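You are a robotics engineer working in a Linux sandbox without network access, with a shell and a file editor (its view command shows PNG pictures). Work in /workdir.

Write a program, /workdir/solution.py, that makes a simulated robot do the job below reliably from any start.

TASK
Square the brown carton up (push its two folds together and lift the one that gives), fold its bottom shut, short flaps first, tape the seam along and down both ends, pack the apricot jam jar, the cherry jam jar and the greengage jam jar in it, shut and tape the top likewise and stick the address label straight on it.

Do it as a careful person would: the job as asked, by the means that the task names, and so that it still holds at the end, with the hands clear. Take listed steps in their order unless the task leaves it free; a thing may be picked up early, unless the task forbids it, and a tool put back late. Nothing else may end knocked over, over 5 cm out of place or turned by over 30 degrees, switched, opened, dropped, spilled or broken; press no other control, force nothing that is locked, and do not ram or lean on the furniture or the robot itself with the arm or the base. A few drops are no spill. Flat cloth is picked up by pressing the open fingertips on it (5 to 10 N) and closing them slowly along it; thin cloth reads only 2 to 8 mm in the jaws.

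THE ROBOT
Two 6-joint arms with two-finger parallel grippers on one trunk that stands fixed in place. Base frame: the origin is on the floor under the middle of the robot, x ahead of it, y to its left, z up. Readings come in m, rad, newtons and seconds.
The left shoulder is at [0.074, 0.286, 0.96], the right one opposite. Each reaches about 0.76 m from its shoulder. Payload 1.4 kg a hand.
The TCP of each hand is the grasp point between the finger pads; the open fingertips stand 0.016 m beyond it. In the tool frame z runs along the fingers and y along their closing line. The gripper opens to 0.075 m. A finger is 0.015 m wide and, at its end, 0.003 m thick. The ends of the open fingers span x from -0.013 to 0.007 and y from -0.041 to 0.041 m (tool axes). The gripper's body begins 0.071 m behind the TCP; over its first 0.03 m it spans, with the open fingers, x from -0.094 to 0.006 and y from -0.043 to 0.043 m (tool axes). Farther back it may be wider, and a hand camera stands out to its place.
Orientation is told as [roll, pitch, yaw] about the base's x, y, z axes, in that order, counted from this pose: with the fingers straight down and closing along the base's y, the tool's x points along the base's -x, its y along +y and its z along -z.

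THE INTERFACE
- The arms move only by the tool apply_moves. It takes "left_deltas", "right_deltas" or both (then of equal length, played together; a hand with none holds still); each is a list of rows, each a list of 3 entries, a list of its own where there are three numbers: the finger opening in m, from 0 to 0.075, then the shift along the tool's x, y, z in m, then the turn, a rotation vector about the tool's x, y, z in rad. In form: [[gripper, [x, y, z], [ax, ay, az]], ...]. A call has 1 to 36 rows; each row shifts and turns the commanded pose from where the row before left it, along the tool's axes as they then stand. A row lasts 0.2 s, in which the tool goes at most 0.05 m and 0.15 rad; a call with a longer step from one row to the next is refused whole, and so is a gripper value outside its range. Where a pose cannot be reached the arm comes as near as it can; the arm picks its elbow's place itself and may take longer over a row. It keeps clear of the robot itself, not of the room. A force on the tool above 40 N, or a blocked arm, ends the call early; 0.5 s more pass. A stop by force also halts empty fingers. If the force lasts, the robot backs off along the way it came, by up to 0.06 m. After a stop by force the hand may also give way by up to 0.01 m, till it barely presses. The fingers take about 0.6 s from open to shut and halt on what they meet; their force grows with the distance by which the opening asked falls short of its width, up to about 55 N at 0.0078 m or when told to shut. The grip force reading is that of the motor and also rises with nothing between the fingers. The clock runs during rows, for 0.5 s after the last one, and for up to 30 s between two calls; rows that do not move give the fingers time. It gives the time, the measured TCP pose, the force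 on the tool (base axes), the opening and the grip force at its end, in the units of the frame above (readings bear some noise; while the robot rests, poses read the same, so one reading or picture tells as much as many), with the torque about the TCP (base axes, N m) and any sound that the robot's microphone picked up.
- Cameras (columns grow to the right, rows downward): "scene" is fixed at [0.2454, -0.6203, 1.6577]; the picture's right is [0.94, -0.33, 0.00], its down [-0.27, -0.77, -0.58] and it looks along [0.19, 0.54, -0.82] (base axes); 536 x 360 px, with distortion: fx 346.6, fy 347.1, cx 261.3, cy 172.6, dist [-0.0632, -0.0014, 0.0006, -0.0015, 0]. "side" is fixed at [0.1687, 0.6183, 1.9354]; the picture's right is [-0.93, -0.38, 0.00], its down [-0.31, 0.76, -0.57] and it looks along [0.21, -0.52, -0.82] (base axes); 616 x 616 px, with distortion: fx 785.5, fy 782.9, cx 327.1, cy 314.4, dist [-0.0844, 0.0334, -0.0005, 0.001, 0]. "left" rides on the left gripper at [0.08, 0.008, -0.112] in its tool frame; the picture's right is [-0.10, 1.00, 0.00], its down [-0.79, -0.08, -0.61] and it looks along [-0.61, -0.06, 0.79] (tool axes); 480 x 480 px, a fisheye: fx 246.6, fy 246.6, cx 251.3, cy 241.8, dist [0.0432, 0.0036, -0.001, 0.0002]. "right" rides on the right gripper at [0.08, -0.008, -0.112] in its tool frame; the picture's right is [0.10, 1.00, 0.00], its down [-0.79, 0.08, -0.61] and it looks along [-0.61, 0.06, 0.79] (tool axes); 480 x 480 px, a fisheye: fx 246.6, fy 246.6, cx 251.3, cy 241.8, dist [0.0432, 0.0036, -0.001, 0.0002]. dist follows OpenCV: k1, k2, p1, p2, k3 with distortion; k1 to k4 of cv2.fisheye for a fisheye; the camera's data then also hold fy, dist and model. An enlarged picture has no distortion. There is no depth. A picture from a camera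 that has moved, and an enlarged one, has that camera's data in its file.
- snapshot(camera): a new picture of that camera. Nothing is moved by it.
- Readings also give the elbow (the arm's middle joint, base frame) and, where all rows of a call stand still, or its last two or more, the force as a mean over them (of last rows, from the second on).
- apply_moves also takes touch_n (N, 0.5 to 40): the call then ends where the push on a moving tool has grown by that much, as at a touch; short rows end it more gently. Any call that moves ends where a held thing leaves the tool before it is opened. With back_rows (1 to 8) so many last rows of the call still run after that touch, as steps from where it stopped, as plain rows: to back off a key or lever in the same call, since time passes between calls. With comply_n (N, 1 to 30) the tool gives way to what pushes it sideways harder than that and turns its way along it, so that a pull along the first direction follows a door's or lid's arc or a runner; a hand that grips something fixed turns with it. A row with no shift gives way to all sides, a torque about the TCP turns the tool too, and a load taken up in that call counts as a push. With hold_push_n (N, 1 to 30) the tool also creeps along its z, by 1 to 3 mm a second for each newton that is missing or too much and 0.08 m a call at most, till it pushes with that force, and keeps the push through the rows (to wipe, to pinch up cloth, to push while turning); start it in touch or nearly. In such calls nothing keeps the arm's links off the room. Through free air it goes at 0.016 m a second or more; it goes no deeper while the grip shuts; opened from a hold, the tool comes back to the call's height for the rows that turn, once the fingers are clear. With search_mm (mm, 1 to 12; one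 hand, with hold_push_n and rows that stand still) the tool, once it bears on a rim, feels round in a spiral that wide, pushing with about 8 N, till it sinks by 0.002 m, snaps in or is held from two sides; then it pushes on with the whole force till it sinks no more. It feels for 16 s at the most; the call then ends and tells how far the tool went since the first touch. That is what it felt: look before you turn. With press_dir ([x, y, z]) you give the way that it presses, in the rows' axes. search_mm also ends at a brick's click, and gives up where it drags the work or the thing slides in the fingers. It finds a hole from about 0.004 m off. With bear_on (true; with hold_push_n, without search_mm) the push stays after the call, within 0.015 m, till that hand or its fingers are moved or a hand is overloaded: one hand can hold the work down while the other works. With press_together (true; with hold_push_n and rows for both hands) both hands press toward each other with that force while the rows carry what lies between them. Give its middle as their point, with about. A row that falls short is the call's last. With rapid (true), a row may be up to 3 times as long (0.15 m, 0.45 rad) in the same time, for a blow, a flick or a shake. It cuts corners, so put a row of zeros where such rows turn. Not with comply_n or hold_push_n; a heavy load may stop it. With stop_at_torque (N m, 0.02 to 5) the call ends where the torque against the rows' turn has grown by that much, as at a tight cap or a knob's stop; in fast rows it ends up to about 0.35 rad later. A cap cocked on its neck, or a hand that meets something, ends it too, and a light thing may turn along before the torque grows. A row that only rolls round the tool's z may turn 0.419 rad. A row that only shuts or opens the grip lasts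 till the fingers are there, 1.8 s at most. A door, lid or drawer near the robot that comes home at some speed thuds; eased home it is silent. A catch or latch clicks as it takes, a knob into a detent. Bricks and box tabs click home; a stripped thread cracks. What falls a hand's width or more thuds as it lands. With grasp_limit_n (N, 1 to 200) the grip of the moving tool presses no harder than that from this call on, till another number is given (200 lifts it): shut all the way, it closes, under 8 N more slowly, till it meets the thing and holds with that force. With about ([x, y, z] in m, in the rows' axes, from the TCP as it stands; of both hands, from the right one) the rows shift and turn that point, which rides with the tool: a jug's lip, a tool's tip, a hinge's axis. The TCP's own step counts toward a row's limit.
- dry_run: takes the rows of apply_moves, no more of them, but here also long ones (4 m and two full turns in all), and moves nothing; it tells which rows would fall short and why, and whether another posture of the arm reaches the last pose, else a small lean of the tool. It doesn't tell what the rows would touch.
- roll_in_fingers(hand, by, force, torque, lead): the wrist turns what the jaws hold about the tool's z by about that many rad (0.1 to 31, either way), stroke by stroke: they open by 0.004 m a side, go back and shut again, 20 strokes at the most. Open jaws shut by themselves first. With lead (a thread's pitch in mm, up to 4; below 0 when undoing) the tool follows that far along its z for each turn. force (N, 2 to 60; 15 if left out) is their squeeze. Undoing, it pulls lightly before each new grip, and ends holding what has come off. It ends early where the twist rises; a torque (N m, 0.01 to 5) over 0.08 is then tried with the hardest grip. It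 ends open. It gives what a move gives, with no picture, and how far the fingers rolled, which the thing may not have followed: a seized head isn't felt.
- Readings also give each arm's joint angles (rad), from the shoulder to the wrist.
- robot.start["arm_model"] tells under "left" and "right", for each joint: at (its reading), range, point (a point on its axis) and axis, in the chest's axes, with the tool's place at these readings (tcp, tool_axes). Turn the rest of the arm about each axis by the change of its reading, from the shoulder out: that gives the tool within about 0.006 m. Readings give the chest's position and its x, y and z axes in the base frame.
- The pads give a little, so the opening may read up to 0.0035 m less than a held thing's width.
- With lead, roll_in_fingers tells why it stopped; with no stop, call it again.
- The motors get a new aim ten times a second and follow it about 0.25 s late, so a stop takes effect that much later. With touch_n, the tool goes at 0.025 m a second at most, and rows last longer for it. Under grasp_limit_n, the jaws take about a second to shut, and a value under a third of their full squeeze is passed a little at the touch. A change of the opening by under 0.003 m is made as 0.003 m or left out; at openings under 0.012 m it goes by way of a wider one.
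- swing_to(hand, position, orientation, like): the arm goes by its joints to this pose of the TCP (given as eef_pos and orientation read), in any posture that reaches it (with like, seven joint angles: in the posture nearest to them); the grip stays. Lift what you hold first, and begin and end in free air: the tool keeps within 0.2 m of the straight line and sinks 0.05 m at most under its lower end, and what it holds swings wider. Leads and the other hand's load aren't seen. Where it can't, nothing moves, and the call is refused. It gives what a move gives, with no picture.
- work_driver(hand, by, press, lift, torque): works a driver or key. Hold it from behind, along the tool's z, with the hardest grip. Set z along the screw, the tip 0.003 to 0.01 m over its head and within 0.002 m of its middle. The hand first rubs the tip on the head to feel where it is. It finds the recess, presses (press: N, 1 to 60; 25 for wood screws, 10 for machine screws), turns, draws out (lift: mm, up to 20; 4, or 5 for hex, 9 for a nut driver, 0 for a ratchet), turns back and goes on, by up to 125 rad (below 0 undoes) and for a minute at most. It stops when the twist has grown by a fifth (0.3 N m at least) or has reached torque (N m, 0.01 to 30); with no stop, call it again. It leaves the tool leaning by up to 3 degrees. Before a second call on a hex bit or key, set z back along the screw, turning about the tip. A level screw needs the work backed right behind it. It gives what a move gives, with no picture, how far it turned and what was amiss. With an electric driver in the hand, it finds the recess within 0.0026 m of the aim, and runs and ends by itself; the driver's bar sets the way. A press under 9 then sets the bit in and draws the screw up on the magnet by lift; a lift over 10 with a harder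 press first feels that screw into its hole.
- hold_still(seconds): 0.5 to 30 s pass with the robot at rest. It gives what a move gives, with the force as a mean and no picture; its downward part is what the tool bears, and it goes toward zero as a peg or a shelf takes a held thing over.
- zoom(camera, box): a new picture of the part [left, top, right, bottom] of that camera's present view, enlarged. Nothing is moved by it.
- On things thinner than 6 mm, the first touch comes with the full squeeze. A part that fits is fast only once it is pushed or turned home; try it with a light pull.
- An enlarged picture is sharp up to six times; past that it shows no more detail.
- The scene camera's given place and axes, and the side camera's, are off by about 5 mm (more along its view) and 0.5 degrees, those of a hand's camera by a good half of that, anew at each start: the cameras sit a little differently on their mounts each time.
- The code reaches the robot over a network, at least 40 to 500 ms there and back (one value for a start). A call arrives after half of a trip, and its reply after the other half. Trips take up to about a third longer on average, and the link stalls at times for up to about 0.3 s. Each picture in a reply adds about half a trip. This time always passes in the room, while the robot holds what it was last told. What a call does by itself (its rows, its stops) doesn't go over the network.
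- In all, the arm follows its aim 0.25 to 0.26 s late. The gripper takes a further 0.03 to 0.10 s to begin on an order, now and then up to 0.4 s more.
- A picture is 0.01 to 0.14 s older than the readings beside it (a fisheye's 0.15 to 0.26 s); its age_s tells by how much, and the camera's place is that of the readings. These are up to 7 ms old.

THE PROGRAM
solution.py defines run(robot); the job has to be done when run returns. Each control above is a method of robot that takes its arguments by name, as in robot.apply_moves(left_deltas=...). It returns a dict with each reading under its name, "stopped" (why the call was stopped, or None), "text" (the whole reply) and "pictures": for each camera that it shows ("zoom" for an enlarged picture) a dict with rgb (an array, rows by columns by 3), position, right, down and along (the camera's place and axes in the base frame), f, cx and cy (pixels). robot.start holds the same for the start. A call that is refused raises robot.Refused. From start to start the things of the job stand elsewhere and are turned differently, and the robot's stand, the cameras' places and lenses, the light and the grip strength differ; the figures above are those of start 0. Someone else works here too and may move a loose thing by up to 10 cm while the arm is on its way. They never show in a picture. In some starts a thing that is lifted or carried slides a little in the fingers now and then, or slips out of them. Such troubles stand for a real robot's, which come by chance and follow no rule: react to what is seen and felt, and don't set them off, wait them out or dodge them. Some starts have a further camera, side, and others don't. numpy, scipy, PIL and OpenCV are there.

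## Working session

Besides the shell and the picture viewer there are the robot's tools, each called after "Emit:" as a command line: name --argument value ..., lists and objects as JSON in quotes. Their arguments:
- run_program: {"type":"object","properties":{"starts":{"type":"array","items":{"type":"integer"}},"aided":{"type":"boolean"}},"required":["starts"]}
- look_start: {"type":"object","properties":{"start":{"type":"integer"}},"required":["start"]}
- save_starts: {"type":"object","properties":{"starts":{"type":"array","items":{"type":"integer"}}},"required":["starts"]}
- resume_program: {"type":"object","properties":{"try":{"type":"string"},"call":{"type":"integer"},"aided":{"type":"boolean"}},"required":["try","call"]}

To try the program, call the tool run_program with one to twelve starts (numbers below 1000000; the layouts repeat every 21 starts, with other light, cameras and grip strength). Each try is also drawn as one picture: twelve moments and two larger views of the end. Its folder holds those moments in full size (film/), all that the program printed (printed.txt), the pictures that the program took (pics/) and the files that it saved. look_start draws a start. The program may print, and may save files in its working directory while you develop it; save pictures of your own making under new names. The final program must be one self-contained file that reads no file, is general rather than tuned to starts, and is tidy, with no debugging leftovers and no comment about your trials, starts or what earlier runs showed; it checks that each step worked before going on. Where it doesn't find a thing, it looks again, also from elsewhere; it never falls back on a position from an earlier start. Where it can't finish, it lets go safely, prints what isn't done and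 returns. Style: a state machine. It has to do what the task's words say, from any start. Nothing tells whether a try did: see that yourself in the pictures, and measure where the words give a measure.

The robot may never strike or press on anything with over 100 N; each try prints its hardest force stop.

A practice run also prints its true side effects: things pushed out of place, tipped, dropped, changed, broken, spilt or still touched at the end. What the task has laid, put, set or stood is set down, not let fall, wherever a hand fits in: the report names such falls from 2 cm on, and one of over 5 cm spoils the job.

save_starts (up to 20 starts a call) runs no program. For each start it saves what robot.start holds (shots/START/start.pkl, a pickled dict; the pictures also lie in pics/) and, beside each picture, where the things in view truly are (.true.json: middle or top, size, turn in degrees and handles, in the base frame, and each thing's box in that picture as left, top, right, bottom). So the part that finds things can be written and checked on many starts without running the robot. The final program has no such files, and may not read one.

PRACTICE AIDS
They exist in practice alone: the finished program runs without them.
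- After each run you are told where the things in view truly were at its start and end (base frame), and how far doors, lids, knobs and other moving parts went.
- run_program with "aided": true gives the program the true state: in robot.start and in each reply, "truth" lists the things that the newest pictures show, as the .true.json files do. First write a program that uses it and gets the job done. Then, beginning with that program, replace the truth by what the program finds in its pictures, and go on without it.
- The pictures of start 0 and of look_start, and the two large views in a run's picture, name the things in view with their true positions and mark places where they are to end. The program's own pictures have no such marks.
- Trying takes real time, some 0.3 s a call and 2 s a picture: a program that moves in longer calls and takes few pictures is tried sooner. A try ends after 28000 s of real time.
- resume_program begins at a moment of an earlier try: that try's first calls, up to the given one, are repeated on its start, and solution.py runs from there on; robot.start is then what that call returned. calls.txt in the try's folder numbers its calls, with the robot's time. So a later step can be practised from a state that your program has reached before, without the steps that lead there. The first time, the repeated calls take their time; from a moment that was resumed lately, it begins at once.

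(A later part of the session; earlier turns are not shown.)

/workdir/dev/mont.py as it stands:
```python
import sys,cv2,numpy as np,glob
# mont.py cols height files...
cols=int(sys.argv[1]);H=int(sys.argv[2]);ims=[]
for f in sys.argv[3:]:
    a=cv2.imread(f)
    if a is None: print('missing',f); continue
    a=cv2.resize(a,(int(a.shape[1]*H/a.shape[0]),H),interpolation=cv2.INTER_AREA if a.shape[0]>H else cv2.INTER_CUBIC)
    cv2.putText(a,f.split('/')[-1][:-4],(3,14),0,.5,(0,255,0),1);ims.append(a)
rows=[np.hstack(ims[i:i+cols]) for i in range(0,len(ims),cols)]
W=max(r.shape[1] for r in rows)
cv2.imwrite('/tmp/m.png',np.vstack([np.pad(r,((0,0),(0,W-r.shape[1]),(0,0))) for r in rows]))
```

Emit:
resume_program --try "045_start0" --call 119 --aided true

```text
start 0: the program ran to its end; ended at 258 s after 15 calls; force stops 0; side effects: parcel back bottom is still touched; parcel front bottom is still touched; picture: runs/046_start0/film.png
truly, at the start (base frame, m): brown carton middle [0.526, 0.044, 0.742], turned -85.0 degrees; apricot jam jar middle [0.411, -0.336, 0.782], turned -78.0 degrees; brown carton inside top [0.484, 0.04, 0.819], turned -85.0 degrees; cherry jam jar middle [0.433, -0.443, 0.782], turned -78.0 degrees; greengage jam jar middle [0.505, -0.372, 0.782], turned -78.0 degrees; address label middle [0.41, 0.26, 0.815], turned -100.0 degrees; brown carton left bottom flap middle [0.441, 0.066, 0.749], turned to 0.0 degrees (shut 90.0, open 0.0); brown carton front bottom flap middle [0.44, 0.036, 0.742], turned to 0.0 degrees (shut 90.0, open 0.0); label feeder middle [0.436, 0.255, 0.777], turned -100.0 degrees; jam board middle [0.461, -0.381, 0.746], turned -78.0 degrees; brown carton back bottom flap middle [0.454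, -0.113, 0.751], turned to 0.0 degrees (shut 90.0, open 0.0); brown carton left wall middle [0.523, 0.074, 0.749], turned to 2.0 degrees (shut 90.0, open 0.0); brown carton right bottom flap middle [0.46, -0.143, 0.744], turned to -0.0 degrees (shut 90.0, open 0.0); brown carton back wall middle [0.54, -0.106, 0.751], turned to 178.0 degrees (shut 90.0, open 0.0); brown carton left top flap middle [0.605, 0.081, 0.749], turned to 0.0 degrees (shut 90.0, open 0.0); brown carton front top flap middle [0.612, 0.052, 0.742], turned to 0.0 degrees (shut 90.0, open 0.0)
truly, at the end (base frame, m): brown carton middle [0.38, -0.034, 0.864], turned -73.0 degrees; apricot jam jar middle [0.411, -0.336, 0.782], turned -78.0 degrees; brown carton inside top [0.453, -0.011, 0.906], turned -73.0 degrees; cherry jam jar middle [0.433, -0.443, 0.782], turned -78.0 degrees; greengage jam jar middle [0.505, -0.372, 0.782], turned -78.0 degrees; address label middle [0.41, 0.26, 0.815], turned -100.0 degrees; brown carton left bottom flap middle [0.433, 0.052, 0.908], turned to 90.7 degrees (shut 90.0, open 0.0); brown carton left wall middle [0.423, 0.089, 0.864], turned to 88.1 degrees (shut 90.0, open 0.0); brown carton front bottom flap middle [0.416, -0.023, 0.912], turned to 90.3 degrees (shut 90.0, open 0.0); brown carton back bottom flap middle [0.491, -0.005, 0.912], turned to 90.3 degrees (shut 90.0, open 0.0); brown carton back wall middle [0.528, 0.006, 0.864], turned to 91.9 degrees (shut 90.0, open 0.0); brown carton left top flap middle [0.423, 0.089, 0.781], turned to -0.6 degrees (shut 90.0, open 0.0); brown carton right bottom flap middle [0.475, -0.079, 0.908], turned to 90.3 degrees (shut 90.0, open 0.0); red tape gun middle [0.695, -0.345, 0.769], turned -108.0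 degrees; brown carton back top flap middle [0.527, 0.006, 0.778], turned to 1.6 degrees (shut 90.0, open 0.0); brown carton front top flap middle [0.376, -0.035, 0.778], turned to -6.0 degrees (shut 90.0, open 0.0)
truly, parts that move: brown carton left bottom flap turns from 90 (shut) to 0 (open) degrees: 0 at the start, 0 to 90.9 on the way, 90.7 at the end; brown carton front bottom flap turns from 90 (shut) to 0 (open) degrees: 0 at the start, 0 to 90.4 on the way, 90.3 at the end; brown carton back bottom flap turns from 90 (shut) to 0 (open) degrees: 0 at the start, 0 to 90.4 on the way, 90.3 at the end; brown carton left wall turns from 90 (shut) to 0 (open) degrees: 2 at the start, 2 to 90.5 on the way, 88.1 at the end; brown carton right bottom flap turns from 90 (shut) to 0 (open) degrees: -0 at the start, -0 to 90.6 on the way, 90.3 at the end; brown carton back wall turns from 90 (shut) to 0 (open) degrees: 178 at the start, 89.5 to 178 on the way, 91.9 at the end; brown carton left top flap turns from 90 (shut) to 0 (open) degrees: 0 at the start, -0.6 to 0 on the way, -0.6 at the end; brown carton front top flap turns from 90 (shut) to 0 (open) degrees: 0 at the start, -15.9 to 1.6 on the way, -6 at the end
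[ 0.4495 -0.0138  0.74  ] [ 0.2756 -0.9613  0.    ] 88.8
0 l p [0.456 0.072 0.913] err [ 0.  1. -0.] deg [-0.2  1.3 -0.1] F [-0.9  0.1  8.7] w 0.0139 m 0.84
0 r p [ 0.387 -0.011  0.977] err [-0.  0.  7.] deg [ 0.2 -0.5 -0. ] F [ 0.2 -0.6  0.9] w 0.0299 m 0.56
 A bbf=90.3 btf=1.8 bw=91.9 fbf=37.4 ftf=-6.2 lbf=90.7 ltf=-0.6 lw=88.1 rbf=90.6 rw=88.1 [0.38, -0.034, 0.864] -73.0 90
40 l p [0.451 0.069 0.913] err [-6. -2. -0.] deg [-0.7  2.3 -0.8] F [-0.9 -0.4  8.7] w 0.0139 m 0.84
40 r p [ 0.41  -0.007  0.959] err [ 7. -0. -1.] deg [ 0.3 -1.   0.2] F [-4.3 -0.9 -0.3] w 0.0302 m 0.56
 A bbf=90.3 btf=1.7 bw=91.9 fbf=38.9 ftf=-6.0 lbf=90.7 ltf=-0.6 lw=88.1 rbf=90.6 rw=88.1 [0.38, -0.034, 0.864] -73.0 90
65 l p [0.449 0.068 0.912] err [-8. -3. -1.] deg [-0.8  2.9 -1.1] F [-0.5  0.6  9.5] w 0.0139 m 0.84
65 r p [ 0.424 -0.001  0.938] err [ 4.  0. -4.] deg [-0.3 -0.4 -0.1] F [-3.1 -0.9  2.3] w 0.0302 m 0.57
 A bbf=90.3 btf=1.7 bw=91.9 fbf=66.2 ftf=-6.1 lbf=90.7 ltf=-0.6 lw=88.1 rbf=90.6 rw=88.1 [0.38, -0.034, 0.864] -73.0 90
90 l p [0.45  0.068 0.912] err [-6. -3. -1.] deg [-1.   2.6 -1.1] F [-1.5  0.4  9.4] w 0.0139 m 0.84
90 r p [ 0.425 -0.001  0.914] err [-2. -1. -4.] deg [-0.6  0.5  0. ] F [0.2 1.3 8.6] w 0.0299 m 0.59
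 A bbf=90.3 btf=1.6 bw=91.9 fbf=90.3 ftf=-5.9 lbf=90.7 ltf=-0.6 lw=88.1 rbf=90.6 rw=88.1 [0.38, -0.034, 0.864] -73.0 90
a0 A bbf=90.3 btf=1.6 bw=91.9 fbf=90.3 ftf=-6.0 lbf=90.7 ltf=-0.6 lw=88.1 rbf=90.6 rw=88.1 [0.38, -0.034, 0.864] -73.0 90
both l p [0.43  0.064 0.911] err [ 1.  2. -7.] deg [1.4 1.  0.8] F [-0.4  0.7 15.5] w 0.0499 m 0.88
both r p [ 0.427 -0.     0.914] err [-0. -1. -4.] deg [-0.  -0.1  0.2] F [-0.6  0.1  9.3] w 0.0299 m 0.59
 A bbf=90.3 btf=1.6 bw=91.9 fbf=90.4 ftf=-6.0 lbf=90.7 ltf=-0.6 lw=88.1 rbf=90.3 rw=88.1 [0.379, -0.034, 0.864] -73.0 90
alone l p [0.43  0.064 0.911] err [ 1.  2. -7.] deg [1.3 0.9 0.8] F [ 0.7  0.4 16.4] w 0.0499 m 0.88
alone r p [ 0.436 -0.03   0.945] err [-0. -2. -3.] deg [-0.5  0.5  0. ] F [-1.4  0.7 -0.3] w 0.0299 m 0.44
a1 A bbf=90.3 btf=1.6 bw=91.9 fbf=90.3 ftf=-6.0 lbf=90.7 ltf=-0.6 lw=88.1 rbf=90.3 rw=88.1 [0.38, -0.034, 0.864] -73.0 90
== mark  call 128 t=None
shut r p [ 0.668 -0.286  0.78 ] err [15.  3. 15.] deg [ 0.6 -3.5  1.2] F [ 0.6 -0.5  1.3] w 0.0 m 0.12
a2 A bbf=90.3 btf=1.6 bw=91.9 fbf=90.3 ftf=-6.0 lbf=90.7 ltf=-0.6 lw=88.1 rbf=90.3 [0.38, -0.034, 0.864] -73.0 90
== mark  call 134 t=None
wall 77 s
```

```bash
cd /workdir/runs/046_start0 && head -4 printed.txt && python3 ../../dev/mont.py 3 520 a0.png a1.png a2.png && echo done
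```

```text
[ 0.4495 -0.0138  0.74  ] [ 0.2756 -0.9613  0.    ] 88.8
0 l p [0.456 0.072 0.913] err [ 0.  1. -0.] deg [-0.2  1.3 -0.1] F [-0.9  0.1  8.7] w 0.0139 m 0.84
0 r p [ 0.387 -0.011  0.977] err [-0.  0.  7.] deg [ 0.2 -0.5 -0. ] F [ 0.2 -0.6  0.9] w 0.0299 m 0.56
 A bbf=90.3 btf=1.8 bw=91.9 fbf=37.4 ftf=-6.2 lbf=90.7 ltf=-0.6 lw=88.1 rbf=90.6 rw=88.1 [0.38, -0.034, 0.864] -73.0 90
done
```

View /tmp/m.png

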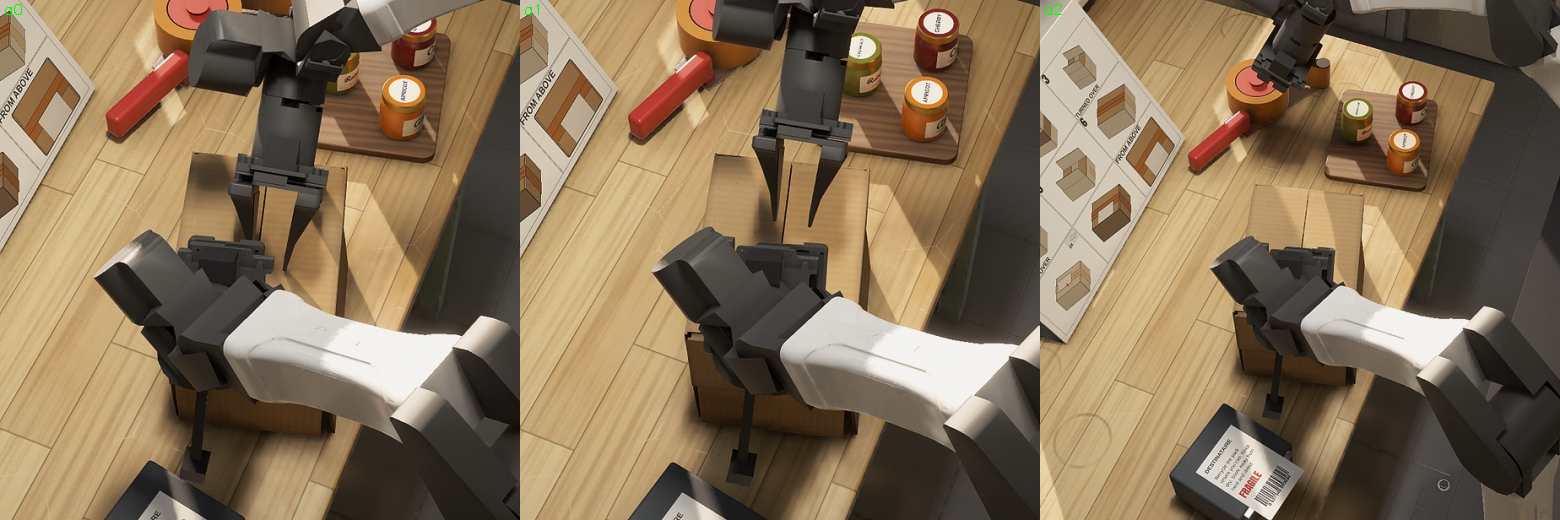

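```bash
cd /workdir; ls; ls dev runs | head -120
```

```text
__pycache__
dev
pics
runs
shots
solution.py
start0
dev:
bot0.py
dbg.py
dog.py
e1.py
e2.py
e_door.py
e_gun.py
e_long.py
e_over.py
e_pinhook.py
e_short.py
e_stand.py
e_wedge.py
kin.py
mk.sh
mock.py
mont.py
motion.py
off.py
reg.py

runs:
002_start0
003_start0
004_start0
005_start0
006_start0
006_start3
007_start0
007_start3
008_start0
009_start0
010_start0
011_start0
012_start0
013_start0
014_start0
015_start0
016_start0
017_start0
018_start0
019_start0
020_start0
021_start0
022_start0
023_start0
024_start0
025_start0
026_start0
027_start0
028_start0
029_start0
030_start0
031_start0
032_start0
033_start0
034_start0
035_start0
036_start0
037_start0
038_start0
039_start0
040_start0
041_start0
042_start0
043_start0
044_start0
045_start0
046_start0
```

```bash
cd /workdir/dev; cat kin.py motion.py
```

```text
import math, time
import numpy as np
import cv2
from scipy.spatial.transform import Rotation as Rot

def vec(*a): return np.array(a, float)
def unit(v):
    v = np.asarray(v, float); return v / (np.linalg.norm(v) + 1e-12)
def norm(v): return float(np.linalg.norm(v))
def rotv(v): return Rot.from_rotvec(v).as_matrix()
def logr(R): return Rot.from_matrix(R).as_rotvec()
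def rx(a): return rotv([a, 0, 0])
def ry(a): return rotv([0, a, 0])
def rz(a): return rotv([0, 0, a])
rad = math.radians
deg = math.degrees
X, Y, Z = np.eye(3)
DOWN = np.diag([-1., 1, -1])
def from_rpy(o): return Rot.from_euler('xyz', o).as_matrix() @ DOWN
def to_rpy(R): return Rot.from_matrix(R @ DOWN).as_euler('xyz')
def frame(z, x=None, y=None):
    z = unit(z)
    if x is not None:
        x = unit(np.asarray(x, float) - np.dot(x, z) * z); y = np.cross(z, x)
    else:
        y = unit(np.asarray(y, float) - np.dot(y, z) * z); x = np.cross(y, z)
    return np.column_stack([x, y, z])

BASE = {'left': vec(.06, .3, .96), 'right': vec(.06, -.3, .96)}
LO = vec(-2.58, -1.535, .035, -1.535, .035, -2.059)
HI = vec(3.01, 2.059, 3.054, 1.535, 3.106, 2.059)
UP, FORE, BEND, L4, L5, OFF = .264, .2523, .2403, .074, .167, .044
def ik(hand, p, R):
    sg = 1 if hand == 'right' else -1
    w = p - OFF * R[:, 0] - L5 * R[:, 2] - BASE[hand]
    az = math.atan2(w[1], w[0])
    f, l = vec(math.cos(az), math.sin(az), 0), vec(-math.sin(az), math.cos(az), 0)
    z = R[:, 2]
    pitch = math.atan2(z @ f, z[2]) % (2 * math.pi)
    side = math.asin(np.clip(z @ l, -1, 1))
    a5 = -math.cos(pitch) * f + math.sin(pitch) * Z
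    roll = math.atan2(np.cross(-a5, R[:, 0]) @ z, -a5 @ R[:, 0])
    r, h = w @ f - .02 - L4 * math.sin(pitch), w[2] - L4 * math.cos(pitch)
    d = math.hypot(r, h)
    c = (d * d - UP * UP - FORE * FORE) / (2 * UP * FORE)
    e = math.acos(np.clip(c, -1, 1))
    q2 = math.atan2(r, h) - math.atan2(FORE * math.sin(e), UP + FORE * math.cos(e))
    q3 = e + BEND
    q = vec(sg * az, q2, q3, pitch - q2 - q3, math.pi / 2 - sg * side, sg * roll)
    return q, UP + FORE - d
def margin(hand, p, R):
    q, slack = ik(hand, p, R)
    return min(np.min(q - LO), np.min(HI - q), slack * 8)
def fk(hand, q):
    sg = 1 if hand == 'right' else -1
    az = sg * q[0]
    f, l = vec(math.cos(az), math.sin(az), 0), vec(-math.sin(az), math.cos(az), 0)
    d = lambda a: math.sin(a) * f + math.cos(a) * Z
    sh = BASE[hand] + .02 * f
    el = sh + UP * d(q[1]); j4 = el + FORE * d(q[1] + q[2] - BEND)
    pitch = q[1] + q[2] + q[3]
    w = j4 + L4 * d(pitch)
    side = -sg * (q[4] - math.pi / 2)
    z = math.cos(side) * d(pitch) + math.sin(side) * l
    a5 = -math.cos(pitch) * f + math.sin(pitch) * Z
    R = frame(z, x=rotv(z * sg * q[5]) @ -a5)
    return w + L5 * z + OFF * R[:, 0], R, [sh, el, j4, w]
def jacobian(hand, q, point):
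    """How a point that rides with the tool moves with each joint."""
    p, R, _ = fk(hand, q)
    local = R.T @ (point - p)
    cols = []
    for e in np.eye(6) * 1e-4:
        p2, R2, _ = fk(hand, q + e)
        cols.append((p2 + R2 @ local - point) / 1e-4)
    return np.column_stack(cols)
def project(cam, P):
    P = np.asarray(P, float); d = P - cam['position']
    x, y, z = d @ cam['right'], d @ cam['down'], d @ cam['along']
    k = cam.get('dist')
    if cam.get('model') == 'fisheye':
        r = np.hypot(x, y) + 1e-12; t = np.arctan2(r, z); t2 = t * t
        s = t * (1 + t2 * (k[0] + t2 * (k[1] + t2 * (k[2] + t2 * k[3])))) / r
        u, v = x * s, y * s
    else:
        u, v = x / z, y / z
        if k is not None:
            r2 = u * u + v * v; s = 1 + r2 * (k[0] + r2 * (k[1] + r2 * k[4]))
            u, v = u * s + 2 * k[2] * u * v + k[3] * (r2 + 2 * u * u), v * s + k[2] * (r2 + 2 * v * v) + 2 * k[3] * u * v
    return np.stack([cam['cx'] + cam['f'] * u, cam['cy'] + cam.get('fy', cam['f']) * v], -1)

HANDS = ('left', 'right')
DEAD_BAND = vec(.007, .021, .017, .018, .017, .014)
SAG = vec(0, 0, .003, 0, 0, 0)
STIFFNESS = vec(80, 80, 80, 10, 10, 10)
MOST_LEAD = .098
TIP = vec(-.003, 0, .016)
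NONE = np.zeros(3)


class Aim:
    """Where a point of the tool is to be, how the tool is turned, and the force it is to exert there."""
    def __init__(self, p, R, grip=None, force=NONE, point=NONE, by_joints=False):
        self.p, self.R, self.grip = np.array(p, float), R, grip
        self.force, self.point, self.by_joints = np.array(force, float), np.array(point, float), by_joints

    @property
    def tcp(self):
        return self.p - self.R @ self.point

    def at(self, point):
        return self.tcp + self.R @ point

    def but(self, shift=NONE, **changes):
        fields = dict(p=self.p, R=self.R, grip=self.grip, force=self.force, point=self.point)
        if 'point' in changes:
            fields['p'] = self.at(changes['point'])
        fields.update(changes)
        fields['p'] = fields['p'] + shift
        return Aim(**fields)

    def toward(self, other, t, hand):
        force = self.force + (other.force - self.force) * t
        grip = self.grip if other.grip is None else other.grip
        if other.by_joints:
            q0, q1 = ik(hand, self.tcp, self.R)[0], ik(hand, other.tcp, other.R)[0]
            p, R, _ = fk(hand, q0 + (q1 - q0) * t)
            return Aim(p + R @ other.point, R, grip, force, other.point)
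        p0 = self.at(other.point)
        return Aim(p0 + (other.p - p0) * t, self.R @ rotv(logr(self.R.T @ other.R) * t), grip, force, other.point)


class Arm:
    """Turns aims into commands that make up for the joints' friction and softness."""
    def __init__(self, hand, reading):
        self.hand = hand
        self.read(reading)
        self.aim = Aim(self.p, self.R, min(self.width, .075))
        self.sent = (self.p, self.R)
        self.q_aim = self.q
        self.lag, self.trim = np.zeros(6), np.zeros(6)
        self.load = None

    def read(self, reading):
        self.p, self.R = vec(*reading[self.hand + '_eef_pos']), from_rpy(reading[self.hand + '_orientation'])
        self.force, self.width = vec(*reading[self.hand + '_contact_force']), reading[self.hand + '_grip_width']
        self.q = ik(self.hand, self.p, self.R)[0]

    def at(self, point):
        return self.p + self.R @ point

    def command(self, aim):
        q = ik(self.hand, aim.tcp, aim.R)[0]
        self.lag = np.clip(self.lag + (q - self.q_aim) / .003, -1, 1)
        self.aim, self.q_aim = aim, q
        torque = np.zeros(6)
        if aim.force.any():
            torque += jacobian(self.hand, q, aim.p).T @ aim.force
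        if self.load is not None:
            weight, centre = self.load
            torque += jacobian(self.hand, q, aim.at(centre)).T @ (Z * weight)
        lead = DEAD_BAND * self.lag - SAG + self.trim + torque / STIFFNESS
        lead *= min(1, MOST_LEAD / (norm(fk(self.hand, q + lead)[0] - aim.tcp) + 1e-6))
        return fk(self.hand, np.clip(q + lead, SEND_LO, SEND_HI))[:2]

    def row_to(self, pose, grip):
        (p0, R0), self.sent = self.sent, pose
        return [float(np.clip(grip, 0, .075)), (R0.T @ (pose[0] - p0)).tolist(), logr(R0.T @ pose[1]).tolist()]

    def rebase(self, poses, why):
        """After a stop the command is the measured pose, or lies on the path as far along as the tool got."""
        best = None
        if 'measured' in why:
            best, poses = (0, (self.p, self.R)), []
        for (p0, R0), (p1, R1) in zip(poses, poses[1:]):
            for t in np.linspace(0, 1, 11):
                p, R = p0 + (p1 - p0) * t, R0 @ rotv(logr(R0.T @ R1) * t)
                miss = norm(p - self.p) + .1 * norm(logr(R.T @ self.R))
                if best is None or miss < best[0]:
                    best = miss, (p, R)
        self.sent = best[1]
        self.aim, self.q_aim = Aim(self.p, self.R, self.aim.grip), self.q


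SEND_LO, SEND_HI = LO + vec(.01, .01, .3, .008, .01, .01), HI - .008


class Body:
    """Both arms."""
    def __init__(self, robot):
        self.robot = robot
        self.arms = {hand: Arm(hand, robot.start) for hand in HANDS}
        self.left, self.right = self.arms['left'], self.arms['right']
        self.heard = ''

    def call(self, name, **args):
        reply = getattr(self.robot, name)(**args)
        if 'left_eef_pos' in reply:
            for arm in self.arms.values():
                arm.read(reply)
        return reply

    def move(self, speed=.18, rest=0, options=None, **ways):
        """Plays lists of aims, both hands in step; tells why the robot stopped, if it did."""
        ways = {hand: [way] if isinstance(way, Aim) else list(way) for hand, way in ways.items() if way is not None}
        count = max(len(way) for way in ways.values())
        knots = {hand: [self.arms[hand].aim] for hand in ways}
        lengths = []
        for k in range(count):
            length = 0.
            for hand, way in ways.items():
                a = knots[hand][-1]
                goal = way[min(k, len(way) - 1)]
                b = goal.but(grip=a.grip if goal.grip is None else goal.grip, by_joints=goal.by_joints)
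                knots[hand].append(b)
                middle = a.toward(b, .5, hand)
                length = max(length, norm(middle.tcp - a.tcp) + norm(b.tcp - middle.tcp), norm(logr(a.R.T @ b.R)) / 3.3,
                             norm(b.force - a.force) / 300, .02 * speed if b.grip != a.grip else 0)
            lengths.append(max(length, 1e-4))
        marks = np.concatenate([[0], np.cumsum(lengths)])
        rows = max(1, math.ceil(marks[-1] / (.2 * speed) + .7))
        pace = np.minimum(1, .55 * np.minimum(np.arange(1, rows + 1), np.arange(rows, 0, -1) * .8))
        poses = {hand: [self.arms[hand].sent] for hand in ways}
        grips = {hand: [] for hand in ways}
        for s in list(np.cumsum(pace) / pace.sum() * marks[-1]) + [marks[-1]] * rest:
            k = min(int(np.searchsorted(marks, s - 1e-9)), count) - 1
            t = min(1., (s - marks[k]) / lengths[k])
            aims = {hand: knots[hand][k].toward(knots[hand][k + 1], t, hand) for hand in ways}
            new = {hand: self.arms[hand].command(aims[hand]) for hand in ways}
            old = {hand: poses[hand][-1] for hand in ways}
            parts = max(1, *(math.ceil(max(norm(new[h][0] - old[h][0]) / .0495, norm(logr(old[h][1].T @ new[h][1])) / .149)) for h in ways))
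            for hand in ways:
                (p0, R0), (p1, R1) = old[hand], new[hand]
                for i in range(1, parts + 1):
                    poses[hand].append((p0 + (p1 - p0) * i / parts, R0 @ rotv(logr(R0.T @ R1) * i / parts)))
                    grips[hand].append(aims[hand].grip)
        total = len(next(iter(grips.values())))
        size = math.ceil(total / math.ceil(total / 36))
        for first in range(0, total, size):
            args = {hand + '_deltas': [self.arms[hand].row_to(pose, grip) for pose, grip in
                                       zip(poses[hand][first + 1:first + size + 1], grips[hand][first:])] for hand in ways}
            reply = self.call('apply_moves', **args, **(options or {}))
            if reply['stopped']:
                for hand in HANDS if 'measured' in reply['stopped'] else ways:
                    self.arms[hand].rebase(poses.get(hand, [])[first:first + size + 1], reply['stopped'])
                return reply['stopped']
        return None

    def settle(self, *hands, tries=2, within=.002):
        """Trims the commands until the hands, in free air, read as aimed."""
        for _ in range(tries):
            off = [self.arms[hand] for hand in hands
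                   if norm(self.arms[hand].at(self.arms[hand].aim.point) - self.arms[hand].aim.p) > within
                   or norm(logr(self.arms[hand].R.T @ self.arms[hand].aim.R)) > 6 * within]
            if not off:
                return
            for arm in off:
                error = arm.q_aim - arm.q
                big = np.abs(error) > .003
                turned = big & (error * arm.lag < 0)
                arm.trim += np.where(big & (turned | (np.abs(arm.lag) > .9)), .8 * error, 0)
                arm.lag = np.where(big, np.sign(error), arm.lag)
            self.move(rest=1, **{arm.hand: arm.aim for arm in off})
```

```bash
cd /workdir/dev; cat dbg.py; echo ------; cat e1.py; echo ------; cat e_gun.py; echo -----; cat mk.sh; cat dog.py
```

```text
import pickle, json, base64
from PIL import Image
np.set_printoptions(precision=4, suppress=True, linewidth=170)
STATE = None; MOCK = False
class Dev(Body):
    n = 0; T = {}
    def call(self, name, **args):
        r = Body.call(self, name, **args); self.n += 1; self.last = r
        if r.get('truth'): self.T = {t['name'].replace('brown carton ', ''): t for t in r['truth']}
        odd = [l for l in r['text'].split('\n') if not l.startswith(('stop', 'clock', 'left_', 'right_', 'chest', 'left joints', 'right joints', 'picture', 'zoom'))]
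        if name == 'apply_moves' and (odd or r['stopped']): print(f'[{self.n}]', r['stopped'], [o[:200] for o in odd])
        return r
    def mark(self, tag=''):
        d = {k: v for k, v in self.__dict__.items() if k not in ('robot', 'last')}
        pickle.dump(d, open(f'state_{self.n}.pkl', 'wb')); print(f'== mark {tag} call {self.n} t={self.last.get("clock")}')
    def show(self, tag, *hs):
        for h in hs or HANDS:
            a = self.arms[h]
            print(f'{tag} {h[0]} p', np.round(a.at(a.aim.point), 3), 'err', np.round((a.at(a.aim.point) - a.aim.p) * 1e3), 'deg', np.round(np.degrees(logr(a.R @ a.aim.R.T)), 1), 'F', a.force, 'w', a.width, 'm %.2f' % margin(h, a.aim.tcp, a.aim.R))
    def snap(self, cam, name, box=None):
        r = self.call('zoom', camera=cam, box=box) if box else self.call('snapshot', camera=cam)
        p = r['pictures']['zoom' if box else cam]
        Image.fromarray(p['rgb']).save(name + '.png'); pickle.dump((p, r.get('truth'), {h: (a.p, a.R) for h, a in self.arms.items()}), open(name + '.pkl', 'wb'))
        return p
    def look(self, name, P, size=.5, cam='side'):
        c = self.cams[cam]; P = np.array(P, float)
        u, v = project(c, P); h = size / 2 * c['f'] / norm(P - c['position']); H, W = c['shape']
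        self.snap(cam, name, [int(max(0, u - h * W / H)), int(max(0, v - h)), int(min(W, u + h * W / H)), int(min(H, v + h))])
        self.angles(name)
    def angles(self, tag=''):
        c = self.T.get('brown carton', {})
        print(tag, 'A', ' '.join(f"{''.join(w[0] for w in k.split())}={t['now']:.1f}" for k, t in sorted(self.T.items()) if 'now' in t), c.get('centre'), c.get('yaw'), c.get('tilt'))
def begin(robot, cls=None):
    b = (cls or Dev)(robot); b.last = robot.start
    if STATE:
        import io
        class U(pickle.Unpickler):
            def find_class(s, m, n): return globals()[n] if n in globals() and not m.startswith('numpy') else super().find_class(m, n)
        b.__dict__.update(U(io.BytesIO(base64.b64decode(STATE))).load())
    else:
        b.cams = {k: {**{a: v for a, v in p.items() if a != 'rgb'}, 'shape': p['rgb'].shape[:2]} for k, p in robot.start['pictures'].items()}
        b.T = b.T0 = {t['name'].replace('brown carton ', ''): t for t in robot.start.get('truth', [])}
    return b
def box_truth(b, up=1):
    """centre on the table, e (A->B), w (front->back), wall angle; from truth of a standing carton"""
    c = b.T['brown carton']; yaw = rad(c['yaw']); e = vec(math.cos(yaw), math.sin(yaw), 0); w = np.cross(Z, e) * up
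    th = rad(b.T.get('left wall', {}).get('now', 90))
    if MOCK: return vec(.472, -.01, .74), rz(.1) @ -Y, rz(.1) @ X, 90
    p = vec(*c['centre']) + .075 * (-math.cos(th) * -e + math.sin(th) * w); p[2] = .74
    return p, e, w, deg(th)
------
def run(robot):
    b = begin(robot)
    c, e, w, th = box_truth(b); print(c, e, th)
    def F(h, phi, f, gap=.003, rho=.058, g=.035, y=0, extra=NONE):
        o, side = (w, -e) if h == 'left' else (-w, e)
        a = rad(phi); u, m = -o*math.sin(a) + Z*math.cos(a), o*math.cos(a) + Z*math.sin(a)
        R = frame(-Z - 1.25*side - o*(0 if h == 'left' else .1), x=side - Z); s = np.sign(R[:, 1] @ o)
        return Aim(c + o*.075 + Z*.172 - e*y + u*rho + m*(gap + .003), R, g, -m*f + extra, vec(.003, s*g/2, .014))
    R = lambda *a, **k: F('right', *a, g=.03, y=.02, **k)
    L = lambda *a, **k: F('left', *a, y=.08, **k)
    b.move(left=L(90, 10, g=.014, rho=.045, gap=-.002), right=[b.right.aim.but(Z*.05, grip=.03), R(30, 0, .012).but(Z*.03), R(30, 0, .012)], speed=.06); b.show('0'); b.angles()
    for phi, f in (40, 3), (65, 6), (90, 10):
        r = R(phi, f)
        b.move(right=r, left=b.left.aim.but(force=-Z*10 - r.force*vec(.8, .8, 0)), speed=.06); b.show(f'{phi}'); b.angles()
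    b.call('hold_still', seconds=10); b.look('a0', c + Z*.14, .5)
    c, e, w, th = box_truth(b)
    hold = b.right.aim
    l = L(90, 0, g=.05, rho=.05)
    b.move(left=[l.but(Z*.01), l.but(force=-Z*20, point=vec(.003, 0, .014))], speed=.05); b.show('both'); b.angles()
    b.move(right=hold.but(Z*.03 + e*.03, force=NONE), speed=.06); b.show('alone'); b.look('a1', c + Z*.14, .5); b.mark()
    C = vec(.67, -.344, .769); u, v = -Y, -X
    Rg = np.column_stack([u, v, -Z])
    grip = C + u*-.055 + v*.017 - Z*.004
    Rp = ry(-.32) @ Rg
    b.move(right=b.right.aim.but(e*.1 + Z*.03))
    b.move(right=[Aim(grip + vec(-.06, 0, .12), ry(-.45) @ Rg, .06, by_joints=True), Aim(grip - Rp[:, 2]*.05, Rp, .06)])
    b.move(right=Aim(grip, Rp, .06), speed=.06)
    b.move(right=Aim(grip, Rp, 0), rest=5); b.show('shut', 'right')
    b.right.load = (4., vec(.09, -.02, 0))
    b.move(right=Aim(grip + vec(-.05, -.03, .14), Rp, 0), speed=.1); b.look('a2', c + Z*.14, .7); b.mark()
------
def run(robot):
    b = begin(robot)
    C = vec(.67, -.344, .769); u, v = -Y, -X
    Rg = np.column_stack([u, v, -Z])
    grip = C + u*-.055 + v*.017 - Z*.004
    Rp = ry(-.32) @ Rg
    b.move(right=[Aim(grip + vec(-.06, 0, .12), ry(-.45) @ Rg, .06, by_joints=True), Aim(grip - Rp[:, 2]*.05, Rp, .06)], left=Aim(vec(.40, .16, .9), DOWN, .06, point=TIP, by_joints=True))
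    b.settle('right'); b.snap('right', 'a0')
    b.move(right=Aim(grip, Rp, .06), speed=.06); b.show('at', 'right')
    b.move(right=Aim(grip, Rp, 0), rest=5); b.show('shut', 'right'); b.look('a1', C, .45); print(b.T.get('red tape gun')); b.mark()
    b.right.load = (4., vec(.09, -.02, 0))
    b.move(right=Aim(grip + vec(-.05, 0, .10), Rp, 0), speed=.08); r = b.call('hold_still', seconds=1); b.show('up', 'right'); print(r['right_ft_torque'])
    b.look('a2', C + Z*.1, .45); print(b.T.get('red tape gun')); b.mark()
    ROLL = vec(.1965, .0333, -.004)
    az = .45; m = rz(az) @ Y
    def G(p, lean, f=NONE): return Aim(p, rz(az) @ rx(-rad(lean)) @ np.column_stack([-Z, Y, X]), 0, f, ROLL)
    p0 = vec(.55, -.12, .765)
    b.move(right=G(p0 + Z*.10, 20).but(by_joints=True), speed=.12); r = b.call('hold_still', seconds=1); b.show('upright', 'right'); print(r['right_ft_torque'])
    b.look('a3', p0 + Z*.15, .5); print(b.T.get('red tape gun')); b.look('a4', p0 + Z*.15, .5, 'scene'); b.mark()
-----
#!/bin/bash
cd /workdir/dev; (cat "$@"; if [ -n "$RES" ]; then echo "STATE = '$(base64 -w0 /workdir/runs/$RES)'"; fi; sed "s/DOGTIME/${DOG:-600}/g" dog.py) > /workdir/solution.py; python3 -m py_compile /workdir/solution.py && echo ok; date


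_run = run
def run(robot):
    import os, signal, threading, traceback
    def bark(*a):
        print('WATCHDOG', flush=True); traceback.print_stack(); raise SystemExit(1)
    try:
        signal.signal(signal.SIGALRM, bark); signal.alarm(DOGTIME)
    except Exception as e:
        print('no alarm', e)
    t = threading.Timer(DOGTIME + 30, lambda: os._exit(3)); t.daemon = True; t.start()
    t0 = time.time()
    import sys, types
    if __name__ not in sys.modules or not hasattr(sys.modules[__name__], "Arm"):
        m = sys.modules.get(Arm.__module__) or sys.modules.setdefault(Arm.__module__, types.ModuleType(Arm.__module__))
        m.__dict__.update({k: v for k, v in globals().items() if isinstance(v, type) and v.__module__ == Arm.__module__})
    try:
        _run(robot)
    finally:
        t.cancel(); print('wall %.0f s' % (time.time() - t0))
```

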